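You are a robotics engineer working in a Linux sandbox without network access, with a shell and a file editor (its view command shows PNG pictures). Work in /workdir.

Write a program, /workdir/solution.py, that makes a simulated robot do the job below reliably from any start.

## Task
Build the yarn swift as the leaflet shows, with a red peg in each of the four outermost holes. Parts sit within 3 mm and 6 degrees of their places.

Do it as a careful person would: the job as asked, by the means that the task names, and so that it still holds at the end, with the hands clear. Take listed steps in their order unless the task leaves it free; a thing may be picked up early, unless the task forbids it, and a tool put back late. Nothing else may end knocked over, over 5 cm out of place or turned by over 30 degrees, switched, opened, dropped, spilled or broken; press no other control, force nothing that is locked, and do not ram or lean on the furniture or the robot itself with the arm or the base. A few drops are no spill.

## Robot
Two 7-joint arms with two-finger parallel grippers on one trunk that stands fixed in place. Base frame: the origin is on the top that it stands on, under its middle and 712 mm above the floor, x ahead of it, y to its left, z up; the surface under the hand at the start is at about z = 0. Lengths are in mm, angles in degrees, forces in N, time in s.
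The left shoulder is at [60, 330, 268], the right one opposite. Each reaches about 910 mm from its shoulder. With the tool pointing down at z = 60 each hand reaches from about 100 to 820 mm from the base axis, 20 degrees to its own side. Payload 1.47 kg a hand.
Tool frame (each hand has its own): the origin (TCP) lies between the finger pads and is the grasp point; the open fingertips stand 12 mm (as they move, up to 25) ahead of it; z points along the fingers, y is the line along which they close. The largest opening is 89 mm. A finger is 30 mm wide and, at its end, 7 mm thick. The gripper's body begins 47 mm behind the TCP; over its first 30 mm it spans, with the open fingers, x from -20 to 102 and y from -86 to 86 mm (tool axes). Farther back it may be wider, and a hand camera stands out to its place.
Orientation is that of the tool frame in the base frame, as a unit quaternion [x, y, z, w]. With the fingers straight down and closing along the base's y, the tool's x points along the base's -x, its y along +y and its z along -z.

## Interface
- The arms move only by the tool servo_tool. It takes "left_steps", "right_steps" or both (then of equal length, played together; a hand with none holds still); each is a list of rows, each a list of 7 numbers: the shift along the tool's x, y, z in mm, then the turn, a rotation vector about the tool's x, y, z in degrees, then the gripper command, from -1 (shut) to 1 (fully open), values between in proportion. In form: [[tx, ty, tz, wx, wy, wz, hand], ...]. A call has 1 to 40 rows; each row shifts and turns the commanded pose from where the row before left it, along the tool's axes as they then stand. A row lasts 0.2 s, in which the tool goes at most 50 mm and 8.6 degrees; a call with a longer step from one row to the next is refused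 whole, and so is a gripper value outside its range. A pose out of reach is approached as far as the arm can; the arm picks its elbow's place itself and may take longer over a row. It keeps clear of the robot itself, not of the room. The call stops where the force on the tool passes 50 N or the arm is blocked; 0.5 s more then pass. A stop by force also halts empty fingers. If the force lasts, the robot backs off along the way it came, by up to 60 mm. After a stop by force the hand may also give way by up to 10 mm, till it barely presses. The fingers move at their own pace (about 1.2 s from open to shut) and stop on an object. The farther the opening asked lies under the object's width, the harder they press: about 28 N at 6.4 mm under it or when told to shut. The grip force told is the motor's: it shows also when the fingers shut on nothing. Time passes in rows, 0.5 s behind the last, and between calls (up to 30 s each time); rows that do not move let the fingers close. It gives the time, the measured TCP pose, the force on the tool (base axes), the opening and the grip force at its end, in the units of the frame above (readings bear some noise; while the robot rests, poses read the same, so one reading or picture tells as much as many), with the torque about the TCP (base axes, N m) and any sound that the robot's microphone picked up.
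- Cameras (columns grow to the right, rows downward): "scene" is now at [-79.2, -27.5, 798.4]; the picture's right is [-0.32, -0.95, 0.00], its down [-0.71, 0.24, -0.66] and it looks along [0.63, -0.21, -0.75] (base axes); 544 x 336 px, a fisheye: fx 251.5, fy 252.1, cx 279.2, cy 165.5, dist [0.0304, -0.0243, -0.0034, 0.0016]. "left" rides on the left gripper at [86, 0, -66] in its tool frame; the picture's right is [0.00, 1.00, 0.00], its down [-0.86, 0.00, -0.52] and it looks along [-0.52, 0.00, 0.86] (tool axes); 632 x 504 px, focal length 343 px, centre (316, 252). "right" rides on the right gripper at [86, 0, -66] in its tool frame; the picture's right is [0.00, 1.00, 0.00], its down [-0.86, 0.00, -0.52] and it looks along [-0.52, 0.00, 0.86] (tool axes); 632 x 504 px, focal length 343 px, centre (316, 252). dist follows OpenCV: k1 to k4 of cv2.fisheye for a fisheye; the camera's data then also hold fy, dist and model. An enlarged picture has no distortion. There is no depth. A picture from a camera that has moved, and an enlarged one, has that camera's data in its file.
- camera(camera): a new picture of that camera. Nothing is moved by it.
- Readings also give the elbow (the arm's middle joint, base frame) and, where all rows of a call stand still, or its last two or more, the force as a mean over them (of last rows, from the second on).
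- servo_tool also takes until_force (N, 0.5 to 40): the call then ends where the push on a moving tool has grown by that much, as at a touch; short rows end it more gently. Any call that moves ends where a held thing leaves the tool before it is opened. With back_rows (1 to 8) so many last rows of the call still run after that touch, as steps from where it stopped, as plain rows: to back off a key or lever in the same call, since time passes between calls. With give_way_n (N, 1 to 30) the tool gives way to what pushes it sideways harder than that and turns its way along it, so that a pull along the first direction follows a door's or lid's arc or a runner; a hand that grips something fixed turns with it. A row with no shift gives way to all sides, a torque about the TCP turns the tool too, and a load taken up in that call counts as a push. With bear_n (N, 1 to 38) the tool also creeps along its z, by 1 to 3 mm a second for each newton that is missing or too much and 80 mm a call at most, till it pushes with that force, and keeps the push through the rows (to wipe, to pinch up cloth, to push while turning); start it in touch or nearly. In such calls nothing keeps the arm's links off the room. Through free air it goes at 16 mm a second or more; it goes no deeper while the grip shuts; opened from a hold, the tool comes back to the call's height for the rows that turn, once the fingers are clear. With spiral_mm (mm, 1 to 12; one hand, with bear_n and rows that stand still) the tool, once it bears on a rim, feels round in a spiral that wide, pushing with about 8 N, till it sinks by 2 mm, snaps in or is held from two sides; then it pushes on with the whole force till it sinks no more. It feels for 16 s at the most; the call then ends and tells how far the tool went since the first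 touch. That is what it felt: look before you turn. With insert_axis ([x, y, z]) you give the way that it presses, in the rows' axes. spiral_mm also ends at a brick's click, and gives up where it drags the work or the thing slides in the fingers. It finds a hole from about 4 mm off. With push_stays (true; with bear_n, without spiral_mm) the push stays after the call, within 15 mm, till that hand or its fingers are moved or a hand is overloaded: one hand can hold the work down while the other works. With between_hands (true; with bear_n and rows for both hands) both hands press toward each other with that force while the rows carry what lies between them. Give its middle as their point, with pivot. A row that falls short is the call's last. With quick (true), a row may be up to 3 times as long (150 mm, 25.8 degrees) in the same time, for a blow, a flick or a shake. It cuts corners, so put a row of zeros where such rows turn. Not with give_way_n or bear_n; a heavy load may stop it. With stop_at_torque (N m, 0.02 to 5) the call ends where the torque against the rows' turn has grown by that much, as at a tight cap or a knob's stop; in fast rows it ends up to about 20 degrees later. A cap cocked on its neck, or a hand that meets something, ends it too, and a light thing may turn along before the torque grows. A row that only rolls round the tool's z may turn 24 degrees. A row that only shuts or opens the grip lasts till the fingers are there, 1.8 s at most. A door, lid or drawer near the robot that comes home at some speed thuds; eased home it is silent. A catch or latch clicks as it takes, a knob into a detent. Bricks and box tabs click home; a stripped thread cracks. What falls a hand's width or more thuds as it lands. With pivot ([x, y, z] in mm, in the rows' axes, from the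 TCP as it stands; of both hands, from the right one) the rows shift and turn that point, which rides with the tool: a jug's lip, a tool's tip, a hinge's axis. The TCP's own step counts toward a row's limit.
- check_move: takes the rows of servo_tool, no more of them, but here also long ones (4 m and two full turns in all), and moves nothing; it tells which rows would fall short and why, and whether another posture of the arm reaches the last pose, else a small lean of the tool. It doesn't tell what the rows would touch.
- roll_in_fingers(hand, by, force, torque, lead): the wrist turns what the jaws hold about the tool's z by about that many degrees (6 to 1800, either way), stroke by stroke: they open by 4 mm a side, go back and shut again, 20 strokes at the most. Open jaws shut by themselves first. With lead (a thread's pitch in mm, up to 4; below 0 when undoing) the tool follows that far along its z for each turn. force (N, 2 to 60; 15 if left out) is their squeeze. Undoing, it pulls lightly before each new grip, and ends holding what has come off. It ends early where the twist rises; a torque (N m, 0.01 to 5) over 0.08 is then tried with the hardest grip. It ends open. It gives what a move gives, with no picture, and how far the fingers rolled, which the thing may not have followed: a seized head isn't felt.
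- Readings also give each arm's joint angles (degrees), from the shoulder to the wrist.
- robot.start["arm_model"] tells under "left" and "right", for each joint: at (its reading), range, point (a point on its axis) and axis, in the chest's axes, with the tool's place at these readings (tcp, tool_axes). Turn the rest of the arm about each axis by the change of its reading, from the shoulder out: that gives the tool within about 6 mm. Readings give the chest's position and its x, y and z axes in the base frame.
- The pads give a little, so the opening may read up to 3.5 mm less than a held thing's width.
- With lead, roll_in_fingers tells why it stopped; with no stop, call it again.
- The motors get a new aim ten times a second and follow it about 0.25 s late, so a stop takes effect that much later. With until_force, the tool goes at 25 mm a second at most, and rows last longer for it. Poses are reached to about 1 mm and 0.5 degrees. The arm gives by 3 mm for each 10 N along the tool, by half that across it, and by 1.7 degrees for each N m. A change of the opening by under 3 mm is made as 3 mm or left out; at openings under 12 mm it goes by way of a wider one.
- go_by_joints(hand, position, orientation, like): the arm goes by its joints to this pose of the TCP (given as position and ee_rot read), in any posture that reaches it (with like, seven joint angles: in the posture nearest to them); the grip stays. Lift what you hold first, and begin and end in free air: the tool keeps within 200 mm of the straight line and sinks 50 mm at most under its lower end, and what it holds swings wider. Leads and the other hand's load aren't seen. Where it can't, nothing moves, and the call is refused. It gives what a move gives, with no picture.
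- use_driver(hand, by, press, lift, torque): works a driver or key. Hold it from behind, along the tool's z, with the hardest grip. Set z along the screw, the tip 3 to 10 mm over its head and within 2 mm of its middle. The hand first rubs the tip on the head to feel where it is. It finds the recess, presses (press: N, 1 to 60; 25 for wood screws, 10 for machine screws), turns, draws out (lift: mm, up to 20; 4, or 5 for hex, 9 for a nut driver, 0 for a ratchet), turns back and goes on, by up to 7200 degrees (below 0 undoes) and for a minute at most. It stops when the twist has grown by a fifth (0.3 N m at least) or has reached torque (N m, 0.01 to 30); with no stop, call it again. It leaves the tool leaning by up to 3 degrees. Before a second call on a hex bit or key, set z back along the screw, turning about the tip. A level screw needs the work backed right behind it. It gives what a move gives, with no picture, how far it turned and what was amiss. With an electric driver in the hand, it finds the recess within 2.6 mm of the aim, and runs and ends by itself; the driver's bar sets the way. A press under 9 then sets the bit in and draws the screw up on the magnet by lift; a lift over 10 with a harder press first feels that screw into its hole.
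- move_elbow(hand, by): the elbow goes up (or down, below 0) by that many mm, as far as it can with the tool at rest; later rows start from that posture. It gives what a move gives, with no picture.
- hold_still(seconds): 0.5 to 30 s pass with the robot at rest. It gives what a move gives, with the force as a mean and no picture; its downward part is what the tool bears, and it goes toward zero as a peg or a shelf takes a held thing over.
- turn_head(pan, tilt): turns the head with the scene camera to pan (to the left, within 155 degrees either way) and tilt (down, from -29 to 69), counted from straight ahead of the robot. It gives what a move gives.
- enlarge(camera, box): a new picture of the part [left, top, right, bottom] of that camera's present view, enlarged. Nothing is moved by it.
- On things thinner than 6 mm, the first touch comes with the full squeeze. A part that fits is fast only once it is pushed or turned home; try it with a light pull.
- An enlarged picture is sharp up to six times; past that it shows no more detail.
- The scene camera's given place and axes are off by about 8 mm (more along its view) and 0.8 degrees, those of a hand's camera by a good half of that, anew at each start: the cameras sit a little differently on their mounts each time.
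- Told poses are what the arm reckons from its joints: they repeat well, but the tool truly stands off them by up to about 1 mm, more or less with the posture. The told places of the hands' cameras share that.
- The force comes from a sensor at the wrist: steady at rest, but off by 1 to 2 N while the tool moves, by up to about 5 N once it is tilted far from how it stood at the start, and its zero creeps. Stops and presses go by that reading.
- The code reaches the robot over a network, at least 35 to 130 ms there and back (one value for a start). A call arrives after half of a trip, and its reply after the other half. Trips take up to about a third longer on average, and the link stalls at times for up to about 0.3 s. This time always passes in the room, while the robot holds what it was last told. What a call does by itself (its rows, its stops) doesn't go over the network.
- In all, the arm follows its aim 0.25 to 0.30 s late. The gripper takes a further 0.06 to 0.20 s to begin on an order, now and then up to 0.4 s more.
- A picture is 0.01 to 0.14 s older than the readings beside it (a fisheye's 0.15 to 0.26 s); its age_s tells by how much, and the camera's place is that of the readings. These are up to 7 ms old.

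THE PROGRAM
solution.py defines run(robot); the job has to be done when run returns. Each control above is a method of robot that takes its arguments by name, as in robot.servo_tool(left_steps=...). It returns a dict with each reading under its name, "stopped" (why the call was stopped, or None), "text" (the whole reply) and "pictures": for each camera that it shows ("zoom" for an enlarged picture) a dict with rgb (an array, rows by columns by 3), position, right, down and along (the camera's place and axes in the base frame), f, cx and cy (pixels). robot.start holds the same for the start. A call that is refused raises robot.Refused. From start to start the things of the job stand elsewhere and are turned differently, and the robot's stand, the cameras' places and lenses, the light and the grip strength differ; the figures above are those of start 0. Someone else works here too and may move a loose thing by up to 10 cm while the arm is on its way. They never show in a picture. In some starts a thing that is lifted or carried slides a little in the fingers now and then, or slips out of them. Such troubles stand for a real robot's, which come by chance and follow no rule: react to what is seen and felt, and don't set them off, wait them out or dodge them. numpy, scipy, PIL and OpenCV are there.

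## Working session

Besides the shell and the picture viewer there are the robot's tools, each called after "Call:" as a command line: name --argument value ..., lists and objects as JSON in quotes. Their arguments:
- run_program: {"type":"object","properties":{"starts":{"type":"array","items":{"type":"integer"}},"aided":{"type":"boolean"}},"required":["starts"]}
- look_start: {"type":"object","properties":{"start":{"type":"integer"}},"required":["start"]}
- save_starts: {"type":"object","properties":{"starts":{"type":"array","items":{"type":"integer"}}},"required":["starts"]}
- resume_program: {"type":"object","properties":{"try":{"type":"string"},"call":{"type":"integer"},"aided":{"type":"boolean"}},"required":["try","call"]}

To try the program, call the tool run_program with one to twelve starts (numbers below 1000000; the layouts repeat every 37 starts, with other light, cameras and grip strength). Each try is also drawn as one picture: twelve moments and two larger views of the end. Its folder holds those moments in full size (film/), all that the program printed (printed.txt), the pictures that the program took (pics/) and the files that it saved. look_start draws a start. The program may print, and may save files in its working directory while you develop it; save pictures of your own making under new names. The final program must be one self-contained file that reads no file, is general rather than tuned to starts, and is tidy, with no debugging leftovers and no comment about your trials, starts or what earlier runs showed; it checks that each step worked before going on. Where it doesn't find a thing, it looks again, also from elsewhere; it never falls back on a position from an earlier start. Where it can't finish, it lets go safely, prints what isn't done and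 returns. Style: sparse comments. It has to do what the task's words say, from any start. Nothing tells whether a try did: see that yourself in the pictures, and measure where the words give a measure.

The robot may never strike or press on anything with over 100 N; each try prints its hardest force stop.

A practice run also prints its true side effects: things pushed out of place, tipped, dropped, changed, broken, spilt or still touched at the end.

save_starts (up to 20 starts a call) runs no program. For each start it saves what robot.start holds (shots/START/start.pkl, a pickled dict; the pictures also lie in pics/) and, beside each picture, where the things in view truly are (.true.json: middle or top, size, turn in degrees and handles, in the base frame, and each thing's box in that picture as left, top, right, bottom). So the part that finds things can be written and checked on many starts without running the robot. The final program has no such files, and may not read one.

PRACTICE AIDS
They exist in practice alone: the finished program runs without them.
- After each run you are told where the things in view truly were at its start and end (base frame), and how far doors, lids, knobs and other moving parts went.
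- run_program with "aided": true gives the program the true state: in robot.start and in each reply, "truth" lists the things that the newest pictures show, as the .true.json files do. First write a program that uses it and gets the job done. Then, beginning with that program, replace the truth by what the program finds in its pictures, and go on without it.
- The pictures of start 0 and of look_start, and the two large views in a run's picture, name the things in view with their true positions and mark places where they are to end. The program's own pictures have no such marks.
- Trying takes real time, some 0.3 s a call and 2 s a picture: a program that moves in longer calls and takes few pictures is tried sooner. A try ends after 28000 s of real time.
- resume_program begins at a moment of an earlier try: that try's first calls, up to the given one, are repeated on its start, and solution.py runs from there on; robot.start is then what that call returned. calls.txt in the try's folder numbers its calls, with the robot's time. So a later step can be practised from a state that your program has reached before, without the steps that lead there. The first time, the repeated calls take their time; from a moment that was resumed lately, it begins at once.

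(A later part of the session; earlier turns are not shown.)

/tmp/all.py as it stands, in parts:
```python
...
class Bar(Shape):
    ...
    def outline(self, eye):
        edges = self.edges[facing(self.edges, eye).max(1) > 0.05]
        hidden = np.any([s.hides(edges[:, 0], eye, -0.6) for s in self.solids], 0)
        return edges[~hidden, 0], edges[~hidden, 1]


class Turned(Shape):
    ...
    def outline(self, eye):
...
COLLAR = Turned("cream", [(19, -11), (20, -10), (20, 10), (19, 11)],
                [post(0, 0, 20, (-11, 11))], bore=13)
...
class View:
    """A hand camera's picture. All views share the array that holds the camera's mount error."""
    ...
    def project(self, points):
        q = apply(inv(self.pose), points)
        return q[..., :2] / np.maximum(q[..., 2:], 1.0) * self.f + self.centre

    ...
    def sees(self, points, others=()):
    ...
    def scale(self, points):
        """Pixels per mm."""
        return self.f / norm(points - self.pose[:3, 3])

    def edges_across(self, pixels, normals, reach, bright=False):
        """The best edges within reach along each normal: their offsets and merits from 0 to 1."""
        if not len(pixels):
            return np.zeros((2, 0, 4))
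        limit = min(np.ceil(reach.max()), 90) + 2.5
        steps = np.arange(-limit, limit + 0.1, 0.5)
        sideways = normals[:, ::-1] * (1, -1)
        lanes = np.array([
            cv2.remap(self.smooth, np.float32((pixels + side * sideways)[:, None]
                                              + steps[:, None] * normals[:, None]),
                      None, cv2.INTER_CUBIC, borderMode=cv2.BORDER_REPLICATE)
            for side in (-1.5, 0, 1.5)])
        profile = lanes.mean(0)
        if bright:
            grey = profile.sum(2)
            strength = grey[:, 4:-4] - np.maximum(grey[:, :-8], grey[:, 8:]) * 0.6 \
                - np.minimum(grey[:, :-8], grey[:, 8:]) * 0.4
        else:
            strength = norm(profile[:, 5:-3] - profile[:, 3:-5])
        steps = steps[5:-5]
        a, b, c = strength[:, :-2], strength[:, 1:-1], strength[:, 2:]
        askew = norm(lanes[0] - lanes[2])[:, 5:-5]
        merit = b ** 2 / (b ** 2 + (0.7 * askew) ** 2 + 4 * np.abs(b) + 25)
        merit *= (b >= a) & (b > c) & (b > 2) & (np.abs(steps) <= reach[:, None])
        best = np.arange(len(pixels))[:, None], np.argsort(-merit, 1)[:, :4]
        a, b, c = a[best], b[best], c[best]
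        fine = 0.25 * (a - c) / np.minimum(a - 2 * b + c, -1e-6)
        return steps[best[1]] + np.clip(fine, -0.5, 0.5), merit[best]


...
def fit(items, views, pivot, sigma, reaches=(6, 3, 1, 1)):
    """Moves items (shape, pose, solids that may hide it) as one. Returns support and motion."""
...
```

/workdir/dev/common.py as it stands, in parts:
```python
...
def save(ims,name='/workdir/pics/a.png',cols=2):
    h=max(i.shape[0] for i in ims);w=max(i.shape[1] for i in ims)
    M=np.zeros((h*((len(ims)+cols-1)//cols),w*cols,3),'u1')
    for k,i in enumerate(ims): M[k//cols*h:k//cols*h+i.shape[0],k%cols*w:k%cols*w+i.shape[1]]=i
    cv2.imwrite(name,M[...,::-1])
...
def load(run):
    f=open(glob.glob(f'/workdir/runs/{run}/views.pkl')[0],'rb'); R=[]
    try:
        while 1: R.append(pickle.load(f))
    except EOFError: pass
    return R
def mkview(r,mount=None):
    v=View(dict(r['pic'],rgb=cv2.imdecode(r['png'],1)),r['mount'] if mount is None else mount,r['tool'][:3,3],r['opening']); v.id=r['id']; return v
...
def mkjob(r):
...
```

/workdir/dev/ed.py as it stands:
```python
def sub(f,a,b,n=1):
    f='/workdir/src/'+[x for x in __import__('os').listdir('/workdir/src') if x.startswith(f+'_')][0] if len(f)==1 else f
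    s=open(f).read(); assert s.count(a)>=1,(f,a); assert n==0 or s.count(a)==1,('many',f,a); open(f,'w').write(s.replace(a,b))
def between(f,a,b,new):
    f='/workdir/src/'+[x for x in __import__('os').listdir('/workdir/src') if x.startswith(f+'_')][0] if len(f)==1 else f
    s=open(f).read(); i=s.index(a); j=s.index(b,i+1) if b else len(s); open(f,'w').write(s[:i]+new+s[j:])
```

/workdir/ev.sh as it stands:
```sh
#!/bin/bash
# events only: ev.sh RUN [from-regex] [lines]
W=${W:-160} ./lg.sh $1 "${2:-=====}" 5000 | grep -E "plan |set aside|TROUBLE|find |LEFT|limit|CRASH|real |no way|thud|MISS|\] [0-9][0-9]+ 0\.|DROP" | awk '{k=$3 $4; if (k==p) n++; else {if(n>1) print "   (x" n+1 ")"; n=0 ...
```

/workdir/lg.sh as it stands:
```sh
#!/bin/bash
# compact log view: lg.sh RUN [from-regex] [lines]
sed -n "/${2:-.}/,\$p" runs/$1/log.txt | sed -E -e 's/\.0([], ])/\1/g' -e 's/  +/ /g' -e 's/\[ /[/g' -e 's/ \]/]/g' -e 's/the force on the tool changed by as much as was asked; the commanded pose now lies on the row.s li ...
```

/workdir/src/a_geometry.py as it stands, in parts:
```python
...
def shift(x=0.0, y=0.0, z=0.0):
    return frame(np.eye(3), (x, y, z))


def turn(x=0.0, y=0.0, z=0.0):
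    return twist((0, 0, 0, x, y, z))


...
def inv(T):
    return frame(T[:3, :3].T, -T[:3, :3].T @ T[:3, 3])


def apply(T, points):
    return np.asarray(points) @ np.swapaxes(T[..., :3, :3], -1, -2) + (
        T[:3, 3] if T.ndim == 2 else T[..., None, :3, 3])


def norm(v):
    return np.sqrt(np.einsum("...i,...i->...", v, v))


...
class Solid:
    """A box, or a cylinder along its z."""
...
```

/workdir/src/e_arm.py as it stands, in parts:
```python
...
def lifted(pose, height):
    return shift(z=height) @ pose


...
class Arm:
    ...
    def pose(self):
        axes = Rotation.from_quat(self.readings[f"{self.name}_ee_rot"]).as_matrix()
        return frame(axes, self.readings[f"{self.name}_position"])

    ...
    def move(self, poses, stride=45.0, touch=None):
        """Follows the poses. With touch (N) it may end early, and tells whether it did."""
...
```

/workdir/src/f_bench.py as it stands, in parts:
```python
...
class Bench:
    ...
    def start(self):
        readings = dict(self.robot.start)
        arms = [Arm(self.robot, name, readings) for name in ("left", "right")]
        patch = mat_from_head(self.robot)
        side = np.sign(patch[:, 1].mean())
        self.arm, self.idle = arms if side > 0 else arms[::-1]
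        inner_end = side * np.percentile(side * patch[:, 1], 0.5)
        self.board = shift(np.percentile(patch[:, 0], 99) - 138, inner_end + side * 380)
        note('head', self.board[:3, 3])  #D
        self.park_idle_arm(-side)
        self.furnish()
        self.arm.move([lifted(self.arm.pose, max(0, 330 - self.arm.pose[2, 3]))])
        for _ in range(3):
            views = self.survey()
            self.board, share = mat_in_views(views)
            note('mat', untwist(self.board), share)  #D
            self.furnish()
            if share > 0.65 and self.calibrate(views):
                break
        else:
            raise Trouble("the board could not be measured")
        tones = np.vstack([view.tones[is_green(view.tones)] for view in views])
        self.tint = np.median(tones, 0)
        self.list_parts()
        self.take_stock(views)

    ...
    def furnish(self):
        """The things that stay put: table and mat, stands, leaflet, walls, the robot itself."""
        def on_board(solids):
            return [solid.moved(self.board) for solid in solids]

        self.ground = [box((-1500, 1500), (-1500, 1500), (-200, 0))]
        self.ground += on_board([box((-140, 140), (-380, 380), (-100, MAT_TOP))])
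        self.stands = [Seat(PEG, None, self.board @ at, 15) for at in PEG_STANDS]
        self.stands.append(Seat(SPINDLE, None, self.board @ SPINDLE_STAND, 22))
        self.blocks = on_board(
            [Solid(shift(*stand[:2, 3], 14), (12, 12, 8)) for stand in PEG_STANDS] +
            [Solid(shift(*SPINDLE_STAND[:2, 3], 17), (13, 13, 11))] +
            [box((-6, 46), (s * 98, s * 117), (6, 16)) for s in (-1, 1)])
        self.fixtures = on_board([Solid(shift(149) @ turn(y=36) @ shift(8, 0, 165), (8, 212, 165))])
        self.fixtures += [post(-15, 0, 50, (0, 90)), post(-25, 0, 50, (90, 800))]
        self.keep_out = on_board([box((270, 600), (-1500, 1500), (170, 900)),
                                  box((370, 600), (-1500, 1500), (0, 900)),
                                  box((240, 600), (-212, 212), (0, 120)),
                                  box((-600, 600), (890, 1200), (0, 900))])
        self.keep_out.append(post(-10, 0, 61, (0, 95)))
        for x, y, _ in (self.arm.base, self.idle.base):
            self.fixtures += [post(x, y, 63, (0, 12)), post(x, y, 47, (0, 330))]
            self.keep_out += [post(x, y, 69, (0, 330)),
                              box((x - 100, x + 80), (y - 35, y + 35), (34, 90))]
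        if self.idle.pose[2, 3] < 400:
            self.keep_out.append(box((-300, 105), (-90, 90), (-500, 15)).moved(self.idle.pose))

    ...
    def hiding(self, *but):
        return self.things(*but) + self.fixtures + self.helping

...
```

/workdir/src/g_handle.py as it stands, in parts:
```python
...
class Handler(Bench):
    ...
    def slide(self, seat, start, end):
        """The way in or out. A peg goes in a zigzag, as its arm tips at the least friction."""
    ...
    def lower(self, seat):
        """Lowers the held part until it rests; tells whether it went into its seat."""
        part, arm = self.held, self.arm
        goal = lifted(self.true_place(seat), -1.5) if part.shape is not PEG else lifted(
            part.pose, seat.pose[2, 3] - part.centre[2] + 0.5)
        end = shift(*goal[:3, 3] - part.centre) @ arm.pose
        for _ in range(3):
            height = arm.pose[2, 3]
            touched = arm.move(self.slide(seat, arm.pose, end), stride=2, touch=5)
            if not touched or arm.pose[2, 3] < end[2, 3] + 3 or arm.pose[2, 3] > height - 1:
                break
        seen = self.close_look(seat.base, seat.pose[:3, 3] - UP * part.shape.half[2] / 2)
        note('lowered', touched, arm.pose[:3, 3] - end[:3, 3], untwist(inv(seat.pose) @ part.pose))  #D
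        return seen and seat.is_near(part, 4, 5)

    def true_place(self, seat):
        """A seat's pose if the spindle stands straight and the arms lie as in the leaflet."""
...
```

```bash
cd /workdir && W=175 ./ev.sh 020_start0 "=====" 60; echo; W=175 ./lg.sh 020_start0 "=====" 50 | grep -v "locate peg"
```

```text
[29 44] plan cross foot 1.6 0 24 [0. 0. 30.] [37.4 383.9 31.9 52.6 -0.2 -0.3] [-14.6 277. 32. 14.5 -0. -0.] z 107
[35 71] TROUBLE the cross foot doesn't lie as it was seen
[50 90] MISS cross foot [9 10 11 12] 1 0.21 [4.4 -2.2 -5.8 0.3 -0.1 -0.1] T [301 -137 18] -88.0/0 e[68.4 -5.6 -6.2]
[50 90] MISS cross foot [9 10 11 12] 1 0.28 [-5.9 -0.1 -1.6 0.5 -0.1 0.1] T [301 -137 18] -88.0/0 e[-22.1 -263. -2.]
[50 90] find cross foot 8
[51 90] plan cross foot 4.1 0 24 [0. 0. 30.] [31.9 285.4 35.1 60.1 -12.9 7.6] [-20.9 196.1 35. 20.8 -5.3 14.] z 110
[101 156] TROUBLE the cross foot doesn't go in
[131 188] plan cross foot 5.1 12 24 [0. 0. 30.] [33.4 308.4 35.7 -3.3 1.3 14.8] [-20.7 196. 35.1 20.6 -5.3 14.] z 111
[180 251] TROUBLE the cross foot doesn't go in
[213 285] plan cross foot 4.8 4 24 [0. 0. 30.] [33.5 308.3 35.5 -3.7 1.5 14.8] [-20.7 195.8 34.9 20.5 -5.3 14.] z 110
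[250 335] plan spindle 0 0 24 [0. 0. 50.] [49.7 301.8 83.2 -4.7 0.7 0.2] [-17.3 235.3 85.9 2.2 0. -0.] z 133
[263 354] .servo_tool r13 LEFT THE TOOL [316.1 -299.1 135.9] [0 0.7 -0.2] 0.0
[263 354] TROUBLE r13 LEFT THE TOOL 
[279 372] MISS spindle [113 114 115 116] 1 0.15 [1. -0.6 -0.4 -0.9 0.1 0.] T [301 -279 31] -148.0/61 e[-45.7 178.9 68.9]
[279 372] MISS spindle [113 114 115 116] 2 0.15 [-0.1 -0. -0.1 0.1 0.5 0.] T [301 -279 31] -148.0/61 e[-16.1 -120.3 22.7]
[279 372] find spindle 12
[279 372] MISS spindle [113 114 115 116] 12 0.52 [42.3 -148. -22.2 16.1 7.9 67.8] T [301 -279 31] -148.0/61 e[168.2 -340.2 22.4]
[292 387] no way [379.6 200.2 330. 180. 0. 0.] False
[292 387] MISS spindle [117 118 119 120] 2 0.15 [-0.7 0.8 -0.5 -1.4 -0.2 -0.] T [301 -279 31] -148.0/61 e[-16.5 -119.6 22.4]
[292 387] find spindle 12
[292 387] locate spindle [117 118 119 120] 12 0.56 [-121.2 267.9 -10.5 15.8 28.7 -173.4] T [301 -279 31] -148.0/61 e[0.7 0.3 -0.2]
[292 387] no plan spindle 77 0 0.0
[293 387] plan spindle 7.4 0 12 [0. 0. 30.] [10. 243.7 59.4 68.7 -27.1 10.6] [32.3 230.8 250.3 -7.3 5.1 -0.7] z 89
[306 409] locate spindle [125 126] 55 0.82 [-0.3 -1.1 2.1 -12.8 2. -0.6] T [301 -278 61] -145.0/61 e[-0.6 -1.2 1.6]
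[310 417] locate spindle [127 128] 55 0.88 [0.3 0.3 -3. 5.3 -10.9 -0.6] T [277 -195 259] 94.0/103 e[-0.5 -0.3 -0.3]
[320 444] plan spindle 1 0 24 [0. 0. 30.] [31.4 280.7 291. -51.4 -0. 0.] [-17.1 235.7 86.9 -42.8 -0. 0.] z 321
[344 479] locate spindle [137 138] 55 0.78 [-0.2 0.3 0.5 1.2 0.7 -0.] T [285 -399 54] 133.0/0 e[-0.3 0.8 0.6]
[347 483] locate spindle [139 140] 55 0.77 [-0.1 0.1 -0.1 -0.1 -0.1 -0.] T [285 -400 54] 133.0/0 e[-0.3 1. -0.2]
[353 490] plan collar 1.9 0 24 [0. 0. 30.] [1.8 164.4 37.1 -2.4 0.7 14.9] [-17.1 237. 60.3 2.2 -0.6 15.] z 67
[390 528] plan plain arm 6.8 7 24 [15. 26. 30.] [45.1 126.9 37.1 44.8 -21.7 20.8] [-12.6 204.5 82.6 -32.4 16.1 25.3] z 177
[403 568] .servo_tool r8 LEFT THE TOOL [197.4 -206.8 176.6] [0.4 0.3 1] 0.0
[403 568] TROUBLE r8 LEFT THE TOOL 
[419 588] MISS plain arm [161 162 163 164] 1 0.12 [1.9 -2.3 -0.8 -0. 0.7 -1.7] T [176 -176 15] -92.0/0 e[-9.8 -6. 28.2]
[419 588] MISS plain arm [161 162 163 164] 1 0.07 [-0.3 1.1 1. 0.3 0.6 0.5] T [176 -176 15] -92.0/0 e[108.5 -222.1 46.7]
[419 588] find plain arm 8
[420 588] plan plain arm 1.6 0 24 [0. 0. 30.] [58.9 225.5 32.7 29.1 -0.2 -0.1] [-21. 270.4 78.7 -24. -0. 0.] z 223
[447 639] plan teal arm 1.8 0 24 [0. 0. 30.] [-73.6 317.1 32.6 -16.4 0.2 -0.] [-9.4 255.7 78.8 54.5 -0. -0.] z 173
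[474 677] plan peg 0 0 24 [0. 0. 45.] [-57.1 357.8 85.1 -2.9 0.4 -0.2] [7.9 344.4 134. -7.9 0. 0.] z 175
[501 716] plan peg 0.5 0 24 [0. 0. 45.] [-46.5 413.4 84.8 1.6 0.1 -0.3] [-28.7 388.9 133.7 -1.4 -0. -0.] z 130
   (x4)
[608 841] real 1108 cpu 122 pictures 249

[28 44] ===== cross foot
[29 44] plan cross foot 1.6 0 24 [0. 0. 30.] [37.4 383.9 31.9 52.6 -0.2 -0.3] [-14.6 277. 32. 14.5 -0. -0.] z 107
[33 68] locate cross foot [7] 1 0.99 [0.1 -0.6 0.1 0.2 -0.1 -0.1] T [365 -140 18] -90.0/0 e[-0. -0.2 -0.4]
[35 71] locate cross foot [7 8] 1 0.55 [-0. 0. -0. 0.1 -0. 0.] T [301 -137 18] -88.0/0 e[64. -3.2 -0.4]
[35 71] TROUBLE the cross foot doesn't lie as it was seen
[50 90] board 0.70 [-0. -0.1 0. 0. 0. -0.]
[50 90] locate bottom foot [9 10 11 12] 1 0.82 [-0.1 -0. 0. 0. 0. 0.] 
[50 90] MISS cross foot [9 10 11 12] 1 0.21 [4.4 -2.2 -5.8 0.3 -0.1 -0.1] T [301 -137 18] -88.0/0 e[68.4 -5.6 -6.2]
[50 90] locate spindle [9 10 11 12] 1 0.78 [-0.1 0.2 0.3 0.6 0.4 -0.] 
[50 90] locate collar [9 10 11 12] 1 0.92 [-0.2 -0. 0. -0.4 0.3 0.] T [223 -325 17] -18.0/0 e[-0.4 0. -0.1]
[50 90] locate plain arm [9 10 11 12] 1 0.86 [-0.2 -0. -0.1 -0. -0.1 0.] T [150 -205 15] -90.0/0 e[-0.3 0.2 -0.2]
[50 90] locate teal arm [9 10 11 12] 1 0.87 [-0.1 0. 0. 0. 0.1 -0.] T [150 -595 15] -90.0/0 e[0.1 -0.2 -0.4]
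[50 90] MISS cross foot [9 10 11 12] 1 0.28 [-5.9 -0.1 -1.6 0.5 -0.1 0.1] T [301 -137 18] -88.0/0 e[-22.1 -263. -2.]
[50 90] find cross foot 8
[50 90] locate cross foot [9 10 11 12] 8 0.83 [0.5 -0.8 1.5 1.3 0.2 -0.7] T [301 -137 18] -88.0/0 e[-0.4 -0.4 -0.3]
[50 90] ===== cross foot
[51 90] plan cross foot 4.1 0 24 [0. 0. 30.] [31.9 285.4 35.1 60.1 -12.9 7.6] [-20.9 196.1 35. 20.8 -5.3 14.] z 110
[55 104] locate cross foot [13] 1 0.98 [-0. -0.1 -0.1 0.1 -0. -0.] T [301 -137 18] -88.0/0 e[-0.4 -0.5 -0.4]
[57 108] locate cross foot [13 14] 1 0.98 [0. 0. 0.1 -0. 0. -0.] T [301 -137 18] -88.0/0 e[-0.4 -0.4 -0.3]
[59 113] shut 40 40 [0.1 0.2 0.1 -0.2 0. -0.]
[62 114] locate cross foot [15 16] 1 0.94 [-0.2 -0.4 -0.2 -0.1 -0. 0.1] T [301 -138 48] -88.0/0 e[-0.7 -0.6 -0.4]
[66 120] locate cross foot [17 18] 1 0.95 [-0.2 -0. -2.1 -0. 2. -0.] T [285 -400 69] -180.0/2 e[-0.3 -0. 0.]
[66 120] swift bottom foot 1 0.96 [-0.1 0.3 -0.2 -0. -0. 0.] T [285 -400 18] -90.0/0 e[-0.3 0.4 -0.6]
[66 120] align [0.5 0.4 -24.7] 2.0
[69 122] locate cross foot [19 20] 1 0.92 [-0. -0. -0.1 -0. 0.1 -0.] T [286 -399 45] 180.0/0 e[-1. -0. 0.]
[69 122] swift bottom foot 1 0.88 [-0.1 -0. 0.1 0. 0. 0.] T [285 -400 18] -90.0/0 e[-0.3 0.3 -0.5]
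[69 122] align [-0.4 -0.6 -0.6] 0.2
[72 125] locate cross foot [21 22] 1 0.89 [0. -0. -0. -0.1 -0. 0.] T [285 -400 45] -180.0/0 e[-0.2 0. -0.7]
[72 125] swift bottom foot 1 0.93 [0. 0. -0.1 0. -0. -0.] T [285 -400 18] -90.0/0 e[-0.3 0.3 -0.6]
[72 125] align [-0.2 0.3 0.1] 0.2
[73 128] .servo_tool r11 TOUCH [243.1 -400.1 45.6] [-0.5 0.3 -0.3] 40.0
[74 129] .servo_tool r2 TOUCH [243 -400.1 45.1] [0.3 -0.2 -0.8] 40.0
[76 129] locate cross foot [23 24] 1 0.94 [0. 0. 0.2 0. -0.1 0.] T [285 -400 28] -180.0/0 e[-0.3 0. -1.]
[76 129] swift bottom foot 1 0.93 [-0.5 0.6 -0.3 -0. -0. -0.] T [285 -400 18] -90.0/0 e[-0.9 1. -0.9]
[76 129] lowered True [-0. -0.3 10.9] [-0.5 0.9 9.9 0. 0.2 0.1]
[79 133] locate cross foot [25 26] 1 0.95 [-0.1 0. -0. 0. -0.1 -0.] T [285 -400 50] -180.0/0 e[-0.4 0.1 -0.2]
[79 133] swift bottom foot 1 0.87 [0.4 -0. 0.2 0. 0. 0.] T [285 -400 18] -90.0/0 e[-0.5 1. -0.6]
[79 133] align [-0.1 0.9 -5.4] 0.3
[82 134] locate cross foot [27 28] 1 0.89 [0. 0. 0.1 0. -0.1 0.] T [285 -399 45] -180.0/0 e[-0.4 0.4 -0.8]
[82 134] swift bottom foot 1 0.89 [-0.2 0. -0.1 0. -0. 0.] T [285 -400 18] -90.0/0 e[-0.7 1. -0.7]
[82 134] align [-0.3 -0.4 0.] 0.3
[83 137] .servo_tool r6 TOUCH [243.1 -398.9 55.9] [0 0.1 -0.7] 40.0
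[84 139] .servo_tool r8 TOUCH [243 -399.4 45.9] [-0.6 -0.6 0.9] 40.0
[85 140] .servo_tool r3 TOUCH [243.2 -399.6 45.7] [-0.2 -0.4 0.9] 40.0
[87 140] locate cross foot [29 30] 1 0.94 [0. 0. 0.2 0.1 -0.2 0.] T [285 -399 28] -180.0/0 e[-0.3 -0.4 -0.5]
[87 140] swift bottom foot 1 0.86 [-0.1 0.7 -0. 0. -0. -0.1] T [285 -400 18] -90.0/0 e[-0.8 1.7 -0.8]
```

```bash
cd /workdir && cat > dev/tr.py <<'EOF'
# tr.py RUN name : when a thing's true pose changed
exec(open('/workdir/dev/common.py').read())
last=None
for r in load(sys.argv[1]):
    c=[(t['centre'],t.get('yaw'),t.get('tilt')) for t in r['truth'] or [] if sys.argv[2] in t['name']]
    if c and c!=last: print(r['id'],'t%.0f'%r['readings']['t'],c,r['tool'][:3,3].round(), 'prev',lid if last else ''); last=c
    if c: lid=r['id']
EOF
python dev/tr.py 020_start6 leaflet; python dev/tr.py 020_start13 leaflet; python dev/tr.py 020_start0 leaflet; python dev/tr.py 020_start12 leaflet
```

```text
2 t23 [([510.0, -350.0, 133.0], -90.0, 0)] [ 361. -250.  330.] prev 
57 t241 [([516.0, -353.0, 133.0], -92.0, 0)] [ 312. -377.  156.] prev 56
3 t27 [([510.0, -350.0, 133.0], -90.0, 0)] [382. -15. 330.] prev 
75 t278 [([512.0, -349.0, 133.0], -89.0, 0)] [ 312. -320.  155.] prev 74
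4 t32 [([510.0, -400.0, 133.0], -90.0, 0)] [ 320. -342.  200.] prev 
2 t24 [([510.0, -150.0, 133.0], -90.0, 0)] [356. -55. 330.] prev 
```

```bash
cd /workdir && W=175 ./lg.sh 020_start6 "===== plain" 26 | grep -v "swift bottom"; W=175 ./lg.sh 020_start13 "===== teal" 12| grep -v "swift bottom"; python - <<'EOF'
exec(open('/workdir/dev/common.py').read())
for run,ids in (('020_start6',range(47,58)),('020_start13',range(66,77))):
  R=load(run)
  for i in ids:
    r=R[i]; print(i,r['readings']['t'],r['tool'][:3,3],[t['centre'] for t in r['truth'] if 'leaflet' in t['name']], r['readings']['right_elbow'])
print([t for t in R[75]['truth'] if 'leaflet' in t['name']])
EOF
```

```text
[143 210] ===== plain arm
[144 210] plan plain arm 1.9 0 24 [0. 100. 30.] [59.7 202.6 33. 27.5 -0.5 -0.] [-10.6 256.2 78.2 -34.2 -0. 0.] z 173
[148 218] locate plain arm [53] 1 1.00 [0.2 -0.4 -0.5 0.1 0.2 -0.1] T [161 -194 15] 87.0/0 e[-0.2 -0.7 -0.4]
[150 221] locate plain arm [53 54] 1 1.00 [-0. -0. -0.1 -0. 0.2 0.] T [161 -194 15] 87.0/0 e[-0.2 -0.7 -0.5]
[152 227] shut 32 32 [-0.3 0.7 0.5 0. 0.1 -0.]
[155 231] locate plain arm [55 56] 1 0.95 [-0. 0.6 0.2 0.1 0. 0.2] T [161 -94 45] 87.0/0 e[-0.9 -0.1 -0.7]
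[159 241] locate plain arm [57 58] 1 0.96 [-0.3 -0. -0.5 -0.6 -0.6 0.1] T [284 -350 137] -45.0/1 e[-0.2 0.5 -0.3]
[159 241] align [1.6 0.2 -27.] 1.1
[162 244] locate plain arm [59 60] 1 0.91 [0.1 -0. -0. -0. -0.2 0.] T [286 -349 109] -45.0/0 e[-0.1 -0.1 0.]
[162 244] align [-0.5 -0.4 0.8] 0.3
[163 250] .servo_tool r27 TOUCH [312 -378.7 78.8] [-0.4 -0.1 0.9] 32.0
[165 250] locate plain arm [61 62] 1 0.92 [0.1 0. 0.1 -0. 0. -0.1] T [284 -351 61] -45.0/0 e[0. 0.3 -0.2]
[165 250] lowered True [-1. -1. 1.4] [-0.1 1.3 -0.1 -0.3 0.2 -0.]
[165 250] straighten [0.8 1. 0.]
[168 252] locate plain arm [63 64] 1 0.90 [-0. 0. 0. 0. 0. 0.] T [285 -350 61] -45.0/0 e[0.1 0.5 -0.1]
[168 252] straighten [-0.1 -0. 0.]
[172 256] swift plain arm 1 0.95 [-0. -0. 0.2 -0. -0. -0.1] T [285 -350 61] -45.0/0 e[-0.1 0.4 -0.2]
[172 256] locate plain arm [65 66] 1 0.95 [0. -0. 0.1 -0.1 0.1 -0.] T [285 -350 61] -45.0/0 e[-0.1 0.4 -0.1]
[172 256] locate spindle [65 66] 1 0.81 [0.4 0.5 -0.3 0.8 -0.8 -0.] T [285 -349 54] -148.0/0 e[-0.6 0. 0.]
[173 257] ===== teal arm
[174 257] plan teal arm 1.8 0 24 [0. 0. 30.] [-72.9 308.4 32.7 -32.6 0.5 0.] [1.9 252.4 78.9 43.4 -0. -0.] z 223
[154 225] ===== teal arm
[156 227] .check right hand would fall short: row 12 13 14 (row 12: the arm is stretched; short by 25 mm and 1 degrees; no clear posture reaches the last pose fr
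[156 227] no way [379.5 -950.2 330. 180. 0. 0.] True
[168 241] no way [380.1 249.8 330. 180. 0. 0.] False
[168 241] board 0.73 [0.1 0. 0. 0. 0. -0.]
[168 241] locate bottom foot [67 68 69 70] 1 0.72 [0.4 -1. 0.9 0. 0.4 0.] 
[168 241] locate cross foot [67 68 69 70] 1 0.80 [0.4 -0.3 0.5 -0.1 0.1 0.1] T [285 -350 18] 0.0/0 e[0.5 0.3 0.]
[168 241] locate spindle [67 68 69 70] 1 0.59 [-0.1 -0.2 -0. 0.1 0.5 0.] T [285 -349 54] -148.0/0 e[-1.5 0.8 -0.2]
[168 241] locate collar [67 68 69 70] 1 0.79 [-0.3 0.2 -0.9 0.2 -0.3 0.] T [285 -349 41] 174.0/0 e[-0.3 0. -0.4]
[168 241] locate plain arm [67 68 69 70] 1 0.66 [-0.1 0. -0.5 -0.3 0.2 0.] T [285 -349 61] 135.0/0 e[-0.1 0.1 -0.3]
[168 241] locate peg [67 68 69 70] 1 0.84 [0.1 0.1 0. 0.2 0.1 -0.] 
[168 241] locate peg [67 68 69 70] 1 0.85 [0.2 0.1 0.2 0. 0.1 -0.] 
47 204.4 [ 285.4 -350.2   58.4] [[510.0, -350.0, 133.0]] [-44.0, -286.9, 544.2]
48 204.4 [ 285.4 -350.2   58.4] [[510.0, -350.0, 133.0]] [-44.0, -286.9, 544.2]
49 205.9 [ 284.4 -349.4   58.4] [[510.0, -350.0, 133.0]] [-45.9, -287.0, 542.8]
50 205.9 [ 284.4 -349.4   58.4] [[510.0, -350.0, 133.0]] [-45.9, -287.0, 542.8]
51 209.2 [ 283.8 -349.2  117.8] [[510.0, -350.0, 133.0]] [-108.2, -272.0, 507.2]
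52 209.2 [ 283.8 -349.2  117.8] [[510.0, -350.0, 133.0]] [-108.2, -272.0, 507.2]
53 218.0 [ 162.1 -155.9  114. ] [[510.0, -350.0, 133.0]] [-132.9, -442.0, 465.1]
54 220.9 [ 163.7 -156.4   72.6] [[510.0, -350.0, 133.0]] [-90.1, -433.0, 503.1]
55 231.0 [162.3 -55.   62.6] [[510.0, -350.0, 133.0]] [235.1, -424.1, 490.1]
56 231.0 [162.3 -55.   62.6] [[510.0, -350.0, 133.0]] [235.1, -424.1, 490.1]
57 241.3 [ 311.8 -377.2  155.5] [[516.0, -353.0, 133.0]] [-73.2, -559.9, 402.0]
66 223.9 [ 312.6 -376.7  140.3] [[510.0, -350.0, 133.0]] [-68.0, -265.0, 528.9]
67 231.8 [ 379.5 -709.9  330.8] [] [108.0, -380.0, 558.0]
68 234.9 [ 379.8 -470.1  330.6] [] [-11.9, -301.1, 554.9]
69 237.9 [ 379.1 -230.1  330.4] [] [-43.0, -289.1, 544.1]
70 241.0 [379.6   9.7 330.1] [] [77.1, -290.9, 562.9]
71 260.1 [ 150.1 -584.   114.9] [[510.0, -350.0, 133.0]] [-21.0, -247.9, 542.1]
72 263.1 [ 148.9 -584.6   74. ] [[510.0, -350.0, 133.0]] [1.1, -281.0, 556.2]
73 269.9 [ 143.2 -597.5   63.9] [[510.0, -350.0, 133.0]] [14.9, -302.9, 560.9]
74 269.9 [ 143.2 -597.5   63.9] [[510.0, -350.0, 133.0]] [14.9, -302.9, 560.9]
75 278.0 [ 311.7 -320.4  155.4] [[512.0, -349.0, 133.0]] [-95.1, -341.9, 521.9]
76 278.0 [ 311.7 -320.4  155.4] [[512.0, -349.0, 133.0]] [-95.1, -341.9, 521.9]
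[{'name': 'yarn swift leaflet', 'centre': [512.0, -349.0, 133.0], 'size': [420.0, 193.0, 265.0], 'yaw': -89.0, 'tilt': 0, 'foot_top_z': [0.0, 265.0]}]
```

```bash
cd /workdir && python - <<'EOF'
exec(open('/workdir/dev/common.py').read())
R=load('020_start12'); ims=[]
best=[]
for r in R:
    if r['pic']['f']>400: continue
    v=mkview(r,R[-1]['mount']); B=R[-1]['board']
    for s in (-1,1):
        P=apply(B,[(149+0.5*z,s*210,z) for z in range(0,265,10)])
        best.append((v.sees(P).sum()*(apply(inv(v.pose),P)[:,2]>0).all(),r['id']))
best.sort(reverse=True); print(best[:10])
for _,i in best[:4]:
    r=R[i]; v=mkview(r,R[-1]['mount']); im=v.rgb.copy()
    for k,col in ((0.727,(255,0,255)),(0.36,(0,255,255))):
        for s in (-1,1):
            for p in v.project(apply(B,[(149+k*z,s*210,z) for z in range(0,265,15)])): cv2.circle(im,(int(np.clip(p[0],-9,999)),int(np.clip(p[1],-9,999))),2,col,-1)
    ims.append(im)
save(ims)
EOF
```

```text
[(np.int64(15), 150), (np.int64(15), 149), (np.int64(15), 148), (np.int64(15), 147), (np.int64(11), 3), (np.int64(11), 2), (np.int64(11), 1), (np.int64(11), 0), (np.int64(10), 4), (np.int64(9), 107)]
```

View /workdir/pics/a.png

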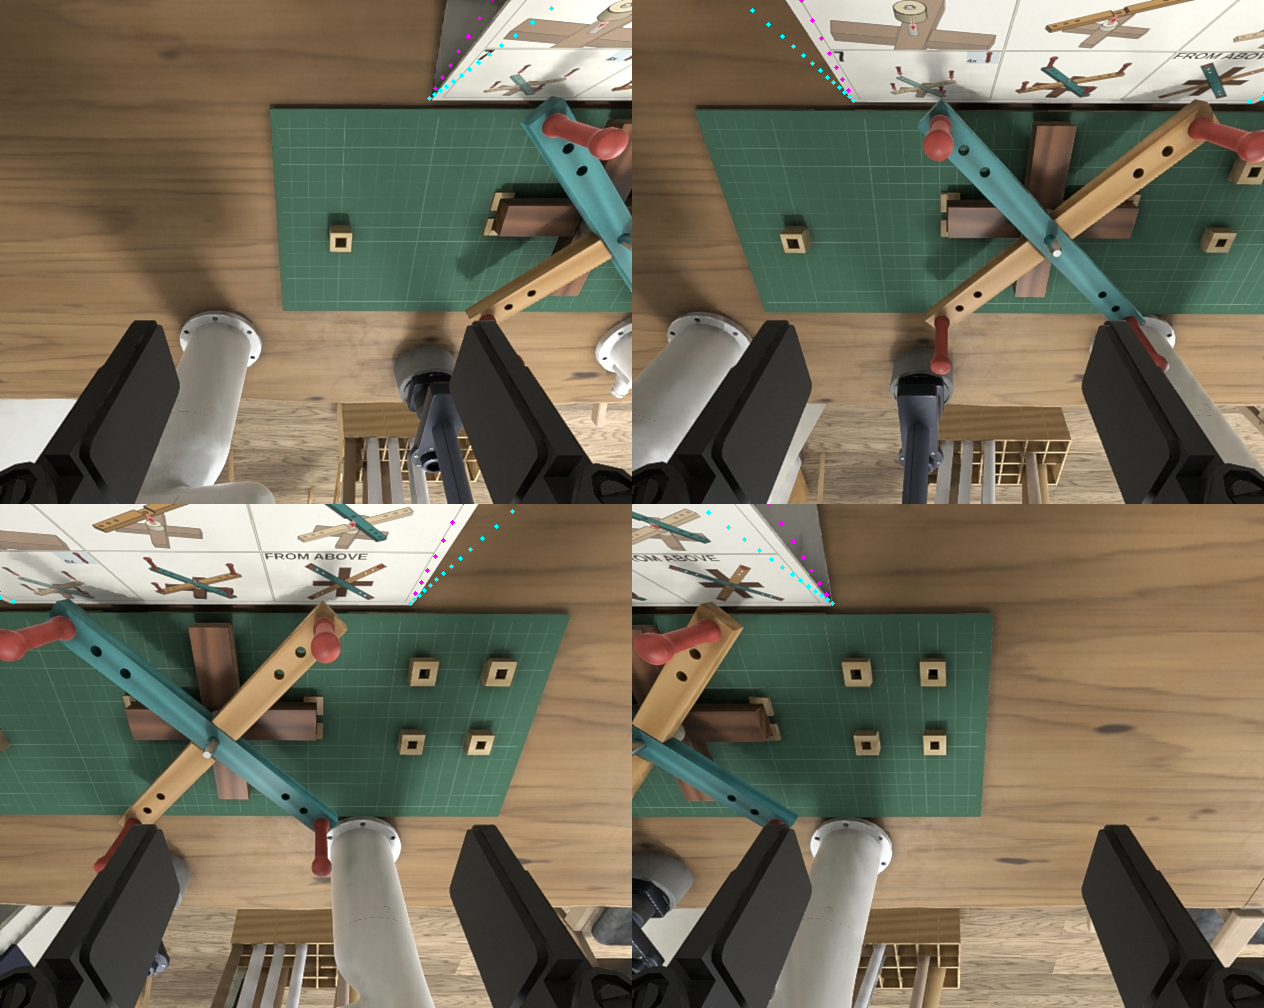

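```bash
cd /workdir && python - <<'EOF'
exec(open('/workdir/dev/ed.py').read())
sub('f','Solid(shift(149) @ turn(y=36) @ shift(8, 0, 165), (8, 212, 165))','Solid(shift(145) @ turn(y=28) @ shift(8, 0, 152), (8, 213, 152))')
sub('g','''        for _ in range(3):
            height = arm.pose[2, 3]
            touched = arm.move(self.slide(seat, arm.pose, end), stride=2, touch=5)
            if not touched or arm.pose[2, 3] < end[2, 3] + 3 or arm.pose[2, 3] > height - 1:
                break
''','''        touched = arm.move(self.slide(seat, arm.pose, end), stride=2, touch=5)
        for way in (X, -X, Y, -Y, 2 * X, -2 * X, 2 * Y, -2 * Y):
            left = arm.pose[2, 3] - end[2, 3]
            if not touched or left < 3.5 or not seat.depth:
                break
            aside = shift(*seat.pose[:3, :3] @ way * 0.8) @ end
            touched = arm.move([lifted(aside, left), lifted(aside, left - 3), end], stride=2, touch=7)
''')
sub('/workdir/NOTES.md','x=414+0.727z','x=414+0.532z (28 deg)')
EOF
W=150 ./lg.sh 020_start13 "head" 24;  W=150 ./lg.sh 020_start13 "===== teal" 20 | grep teal
```

```text
[3 2] head [267. -345. 0.]
[18 27] mat [267.8 -348.3 0. 0. 0. -2.] 0.74622816
[28 45] cal [-0.2 0.4 -3.2 0. 0.5 0.1 -3. -1.9 0. 0. 0. 2.] [264.8 -350.1 0. 0. 0. -0.] [0.6 0.6 0.5 0.5 0.7 0.7 0.7] 0.56
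[28 45] board 0.63 [0. 0. 0. 0. 0. -0.]
[28 45] locate bottom foot [0 1 2 3] 1 0.64 [0. -0.1 -0.2 -0.1 -0.1 0.] T [285 -350 18] -90.0/0 e[-0.2 -0.2 -0.2]
[28 45] locate spindle [0 1 2 3] 1 0.77 [-0.3 0.6 0.5 0.2 0.9 0.] T [255 -50 50] -90.0/0 e[-0.4 0.5 0.5]
[28 45] locate peg [0 1 2 3] 1 0.78 [-0.3 -0.3 -0. -0.2 -0. 0.] T [345 -580 53] -90.0/0 e[-90.6 -0.4 -0.]
[28 45] locate peg [0 1 2 3] 1 0.80 [-0.1 -0.1 0.1 -0.2 -0.2 -0.] T [345 -580 53] -90.0/0 e[-0.5 -0.2 0.1]
[28 45] locate peg [0 1 2 3] 1 0.78 [-0.4 -0.3 -0.1 -0. -0.1 0.] T [345 -580 53] -90.0/0 e[-90.8 -85.4 -0.1]
[28 45] locate peg [0 1 2 3] 1 0.82 [-0.3 0.1 0.2 0.1 0.2 -0.] T [345 -580 53] -90.0/0 e[-0.7 -85.1 0.2]
[28 45] MISS cross foot [0 1 2 3] 1 0.20 [-6. 0.2 -1.8 0.4 -0.2 -0.1] T [320 -83 18] 93.0/0 e[-41.2 -267. -2.]
[28 45] find cross foot 8
[28 45] locate cross foot [0 1 2 3] 8 0.72 [0.5 -1.1 1.3 0.4 0.4 -0.5] T [320 -83 18] 93.0/0 e[0. 0. 0.2]
[28 45] MISS collar [0 1 2 3] 1 0.17 [5.6 4.1 -1.1 -0.7 0.1 0.] T [386 -19 17] -132.0/0 e[-95.6 -327.1 22.7]
[28 45] find collar 4
[28 45] locate collar [0 1 2 3] 4 0.81 [1. -0.1 1.7 -11.7 -3.5 -123.3] T [386 -19 17] -132.0/0 e[0.2 -0.1 1.3]
[28 45] MISS plain arm [0 1 2 3] 1 0.08 [-2.3 0.1 0.3 -0.2 -0.2 -0.] T [150 -155 15] -90.0/0 e[132.5 -195. 46.2]
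[28 45] find plain arm 8
[28 45] locate plain arm [0 1 2 3] 8 0.56 [0.3 -0.6 -0. -1.2 -0.4 -179.6] T [150 -155 15] -90.0/0 e[-0.9 0.5 -1.]
[28 45] MISS teal arm [0 1 2 3] 1 0.13 [-2.3 -2. 0.8 0.2 -0.4 -1.1] T [150 -545 15] -90.0/0 e[-3.3 388.5 -0.1]
[28 45] find teal arm 8
[28 45] MISS teal arm [0 1 2 3] 8 0.54 [-0.5 2.2 -0.6 1.2 1.9 -179.3] T [150 -545 15] -90.0/0 e[-0.5 0.4 -0.8]
[28 45] ===== cross foot
[29 45] plan cross foot 4.2 0 24 [0. 0. 30.] [38.1 333.2 35.7 55. -11.9 9.3] [-6.3 184.3 35.3 6.3 -1.6 14.9] z 111
[154 225] ===== teal arm
[168 241] MISS teal arm [67 68 69 70] 1 0.10 [0. -1. -1. 0.8 -0.7 -1.2] T [150 -545 15] -90.0/0 e[134.9 195. 44.8]
[168 241] find teal arm 8
[168 241] locate teal arm [67 68 69 70] 8 0.57 [0.8 1.7 1.9 -1.4 -0.4 1.2] T [150 -545 15] -90.0/0 e[0.7 0.1 0.6]
[168 241] ===== teal arm
[169 241] plan teal arm 1.7 0 24 [-7.5 -13. 30.] [-70.3 269.7 33.8 -19.6 -0.2 -0.1] [1.9 252.5 78.8 43.1 -0. -0.] z 174
[173 260] locate teal arm [71] 1 0.99 [-0.9 -0.2 -0.4 0.1 -0.1 -0.1] T [150 -545 15] -90.0/0 e[-0.1 -0.1 0.2]
```

```bash
cd /workdir && grep -n "turn(y=28)" src/f_bench.py | cut -c1-120 && grep -n "for way in" src/g_handle.py && python - <<'EOF'
exec(open('/workdir/dev/common.py').read())
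R=load('020_start13'); j=mkjob(R[71]); ims=[]
part=j.parts[5]
for i in (0,1,2,3):
    v=mkview(R[i],R[71]['mount'])
    points,px,n,lw=v.outline(part.shape,part.pose,j.hiding(part))
    if len(px)<50: continue
    slack=0.7+0.3*v.scale(apply(part.pose,points))
    m=v.edges_across(px,n,slack)[1][:,0]; h=np.clip(m*4-0.7,0,1)
    print(i,len(px),h[lw].mean(),h[~lw].mean())
    im=cv2.resize(v.rgb,None,fx=4,fy=4,interpolation=cv2.INTER_CUBIC)
    raw=im.copy()
    for u,k in zip(px,h): cv2.circle(im,tuple(int(x) for x in (u+.5)*4),2,(255,0,0) if k<.5 else (255,255,0),-1)
    lo=np.maximum(px.min(0)-10,0).astype(int)*4; hi=(px.max(0)+10).astype(int)*4
    ims+= [raw[lo[1]:hi[1],lo[0]:hi[0]],im[lo[1]:hi[1],lo[0]:hi[0]]]
save(ims[:4],cols=1)
EOF
```

```text
175:        self.fixtures = on_board([Solid(shift(145) @ turn(y=28) @ shift(8, 0, 152), (8, 213, 152))])
254:        for way in (X, -X, Y, -Y, 2 * X, -2 * X, 2 * Y, -2 * Y):
0 447 0.83810437 0.53381544
1 442 0.81481427 0.42052415
2 381 0.9010651 0.47957295
3 166 0.7470417 0.58004594
```

View /workdir/pics/a.png

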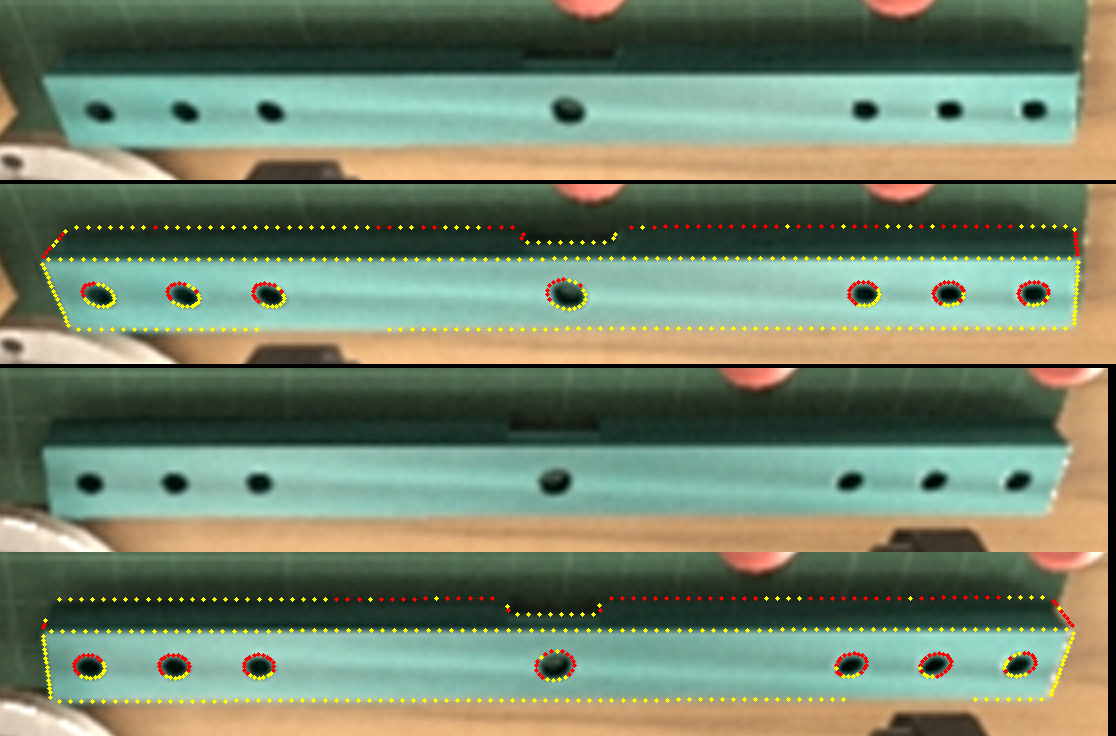

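```bash
cd /workdir && cat > dev/t_lin.py <<'EOF'
exec(open('/workdir/dev/common.py').read())
import inspect,textwrap
base=textwrap.dedent(inspect.getsource(View.edges_across))
def variant(g):
    s=base.replace("strength = norm(profile[:, 5:-3] - profile[:, 3:-5])",
      "light = np.maximum(profile, 0) ** %f\n        local = cv2.blur(np.maximum(profile,0), (17, 1)) + 4\n        strength = norm((light[:, 5:-3] - light[:, 3:-5]) / (%f * local[:, 4:-4] ** %f))"%(g,g,g-1))
    d={}; exec(s,globals(),d); View.edges_across=d['edges_across']
def note(*a): pass
data=[]
for run in ('020_start13','020_start0','020_start6','020_start12'):
    R=load(run); k=next(i for i in range(7,20) if all(P is not None for n,P in R[i]['parts'] if n!='teal arm'))
    j=mkjob(R[k])
    if j.parts[5].pose is None: j.parts[5].pose=R[71]['parts'][5][1]
    data.append((run,j,[mkview(R[i],R[k]['mount']) for i in range(4)]))
    data.append((run+' end',mkjob(R[-1]),[mkview(r) for r in R[-4:]]))
for g in (1.0,1.6,2.2):
    variant(g); print('gamma',g)
    for run,j,views in data:
        out=[];bad=[]
        for p in j.parts[:8]:
            P=p.pose; sg=(3,3,1.5,1.5,1.5,0) if p.shape.is_round else (3,3,1.5,.7,1,2)
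            out.append(fit([(p.shape,P,j.hiding(p))],views,P,sg)[0])
            if 'end' not in run and p in j.parts[1:7] and p.shape is not COLLAR:
                Q=P@turn(x=180); bad.append(fit([(p.shape,Q,j.hiding(p))],views,Q,sg)[0])
        print('  %-16s'%run,np.array(out),np.array(bad))
EOF
python dev/t_lin.py
```

```text
gamma 1.0
  020_start13      [0.64 0.71 0.77 0.78 0.53 0.52 0.79 0.79] [0.47 0.74 0.48 0.42 0.4 ]
  020_start13 end  [0.76 0.84 0.64 0.56 0.64 0.71 0.85 0.71] []
  020_start0       [0.83 0.78 0.8  0.94 0.85 0.88 0.94 0.85] [0.55 0.78 0.81 0.74 0.38]
  020_start0 end   [0.78 0.85 0.56 0.67 0.85 0.86 0.84 0.83] []
  020_start6       [0.74 0.72 0.78 0.75 0.84 0.81 0.97 0.82] [0.47 0.76 0.77 0.66 0.41]
  020_start6 end   [0.72 0.77 0.59 0.68 0.8  0.79 0.74 0.78] []
  020_start12      [0.68 0.75 0.74 0.78 0.69 0.72 0.82 0.76] [0.53 0.75 0.66 0.55 0.39]
  020_start12 end  [0.77 0.8  0.77 0.6  0.84 0.78 0.89 0.93] []
gamma 1.6
  020_start13      [0.7  0.74 0.77 0.89 0.74 0.75 0.87 0.85] [0.46 0.74 0.73 0.61 0.4 ]
  020_start13 end  [0.74 0.83 0.57 0.56 0.84 0.84 0.87 0.78] []
  020_start0       [0.84 0.79 0.8  0.9  0.91 0.86 0.94 0.87] [0.52 0.78 0.86 0.76 0.38]
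  020_start0 end   [0.77 0.83 0.54 0.66 0.88 0.88 0.89 0.83] []
  020_start6       [0.74 0.68 0.75 0.64 0.9  0.9  0.96 0.82] [0.43 0.72 0.83 0.74 0.41]
  020_start6 end   [0.71 0.77 0.55 0.66 0.85 0.85 0.85 0.8 ] []
  020_start12      [0.72 0.78 0.71 0.78 0.87 0.79 0.87 0.78] [0.52 0.73 0.82 0.66 0.38]
  020_start12 end  [0.73 0.8  0.76 0.59 0.89 0.84 0.89 0.94] []
gamma 2.2
  020_start13      [0.73 0.76 0.76 0.9  0.81 0.83 0.92 0.88] [0.45 0.72 0.78 0.69 0.42]
  020_start13 end  [0.73 0.81 0.52 0.55 0.85 0.87 0.89 0.81] []
  020_start0       [0.84 0.76 0.8  0.86 0.88 0.83 0.94 0.84] [0.51 0.73 0.86 0.76 0.4 ]
  020_start0 end   [0.75 0.81 0.56 0.62 0.89 0.88 0.9  0.86] []
  020_start6       [0.74 0.66 0.73 0.52 0.91 0.87 0.96 0.81] [0.41 0.69 0.84 0.74 0.42]
  020_start6 end   [0.68 0.74 0.55 0.66 0.84 0.84 0.89 0.83] []
  020_start12      [0.73 0.76 0.67 0.76 0.9  0.77 0.89 0.78] [0.51 0.7  0.85 0.67 0.38]
  020_start12 end  [0.69 0.8  0.73 0.58 0.89 0.85 0.92 0.96] []
```

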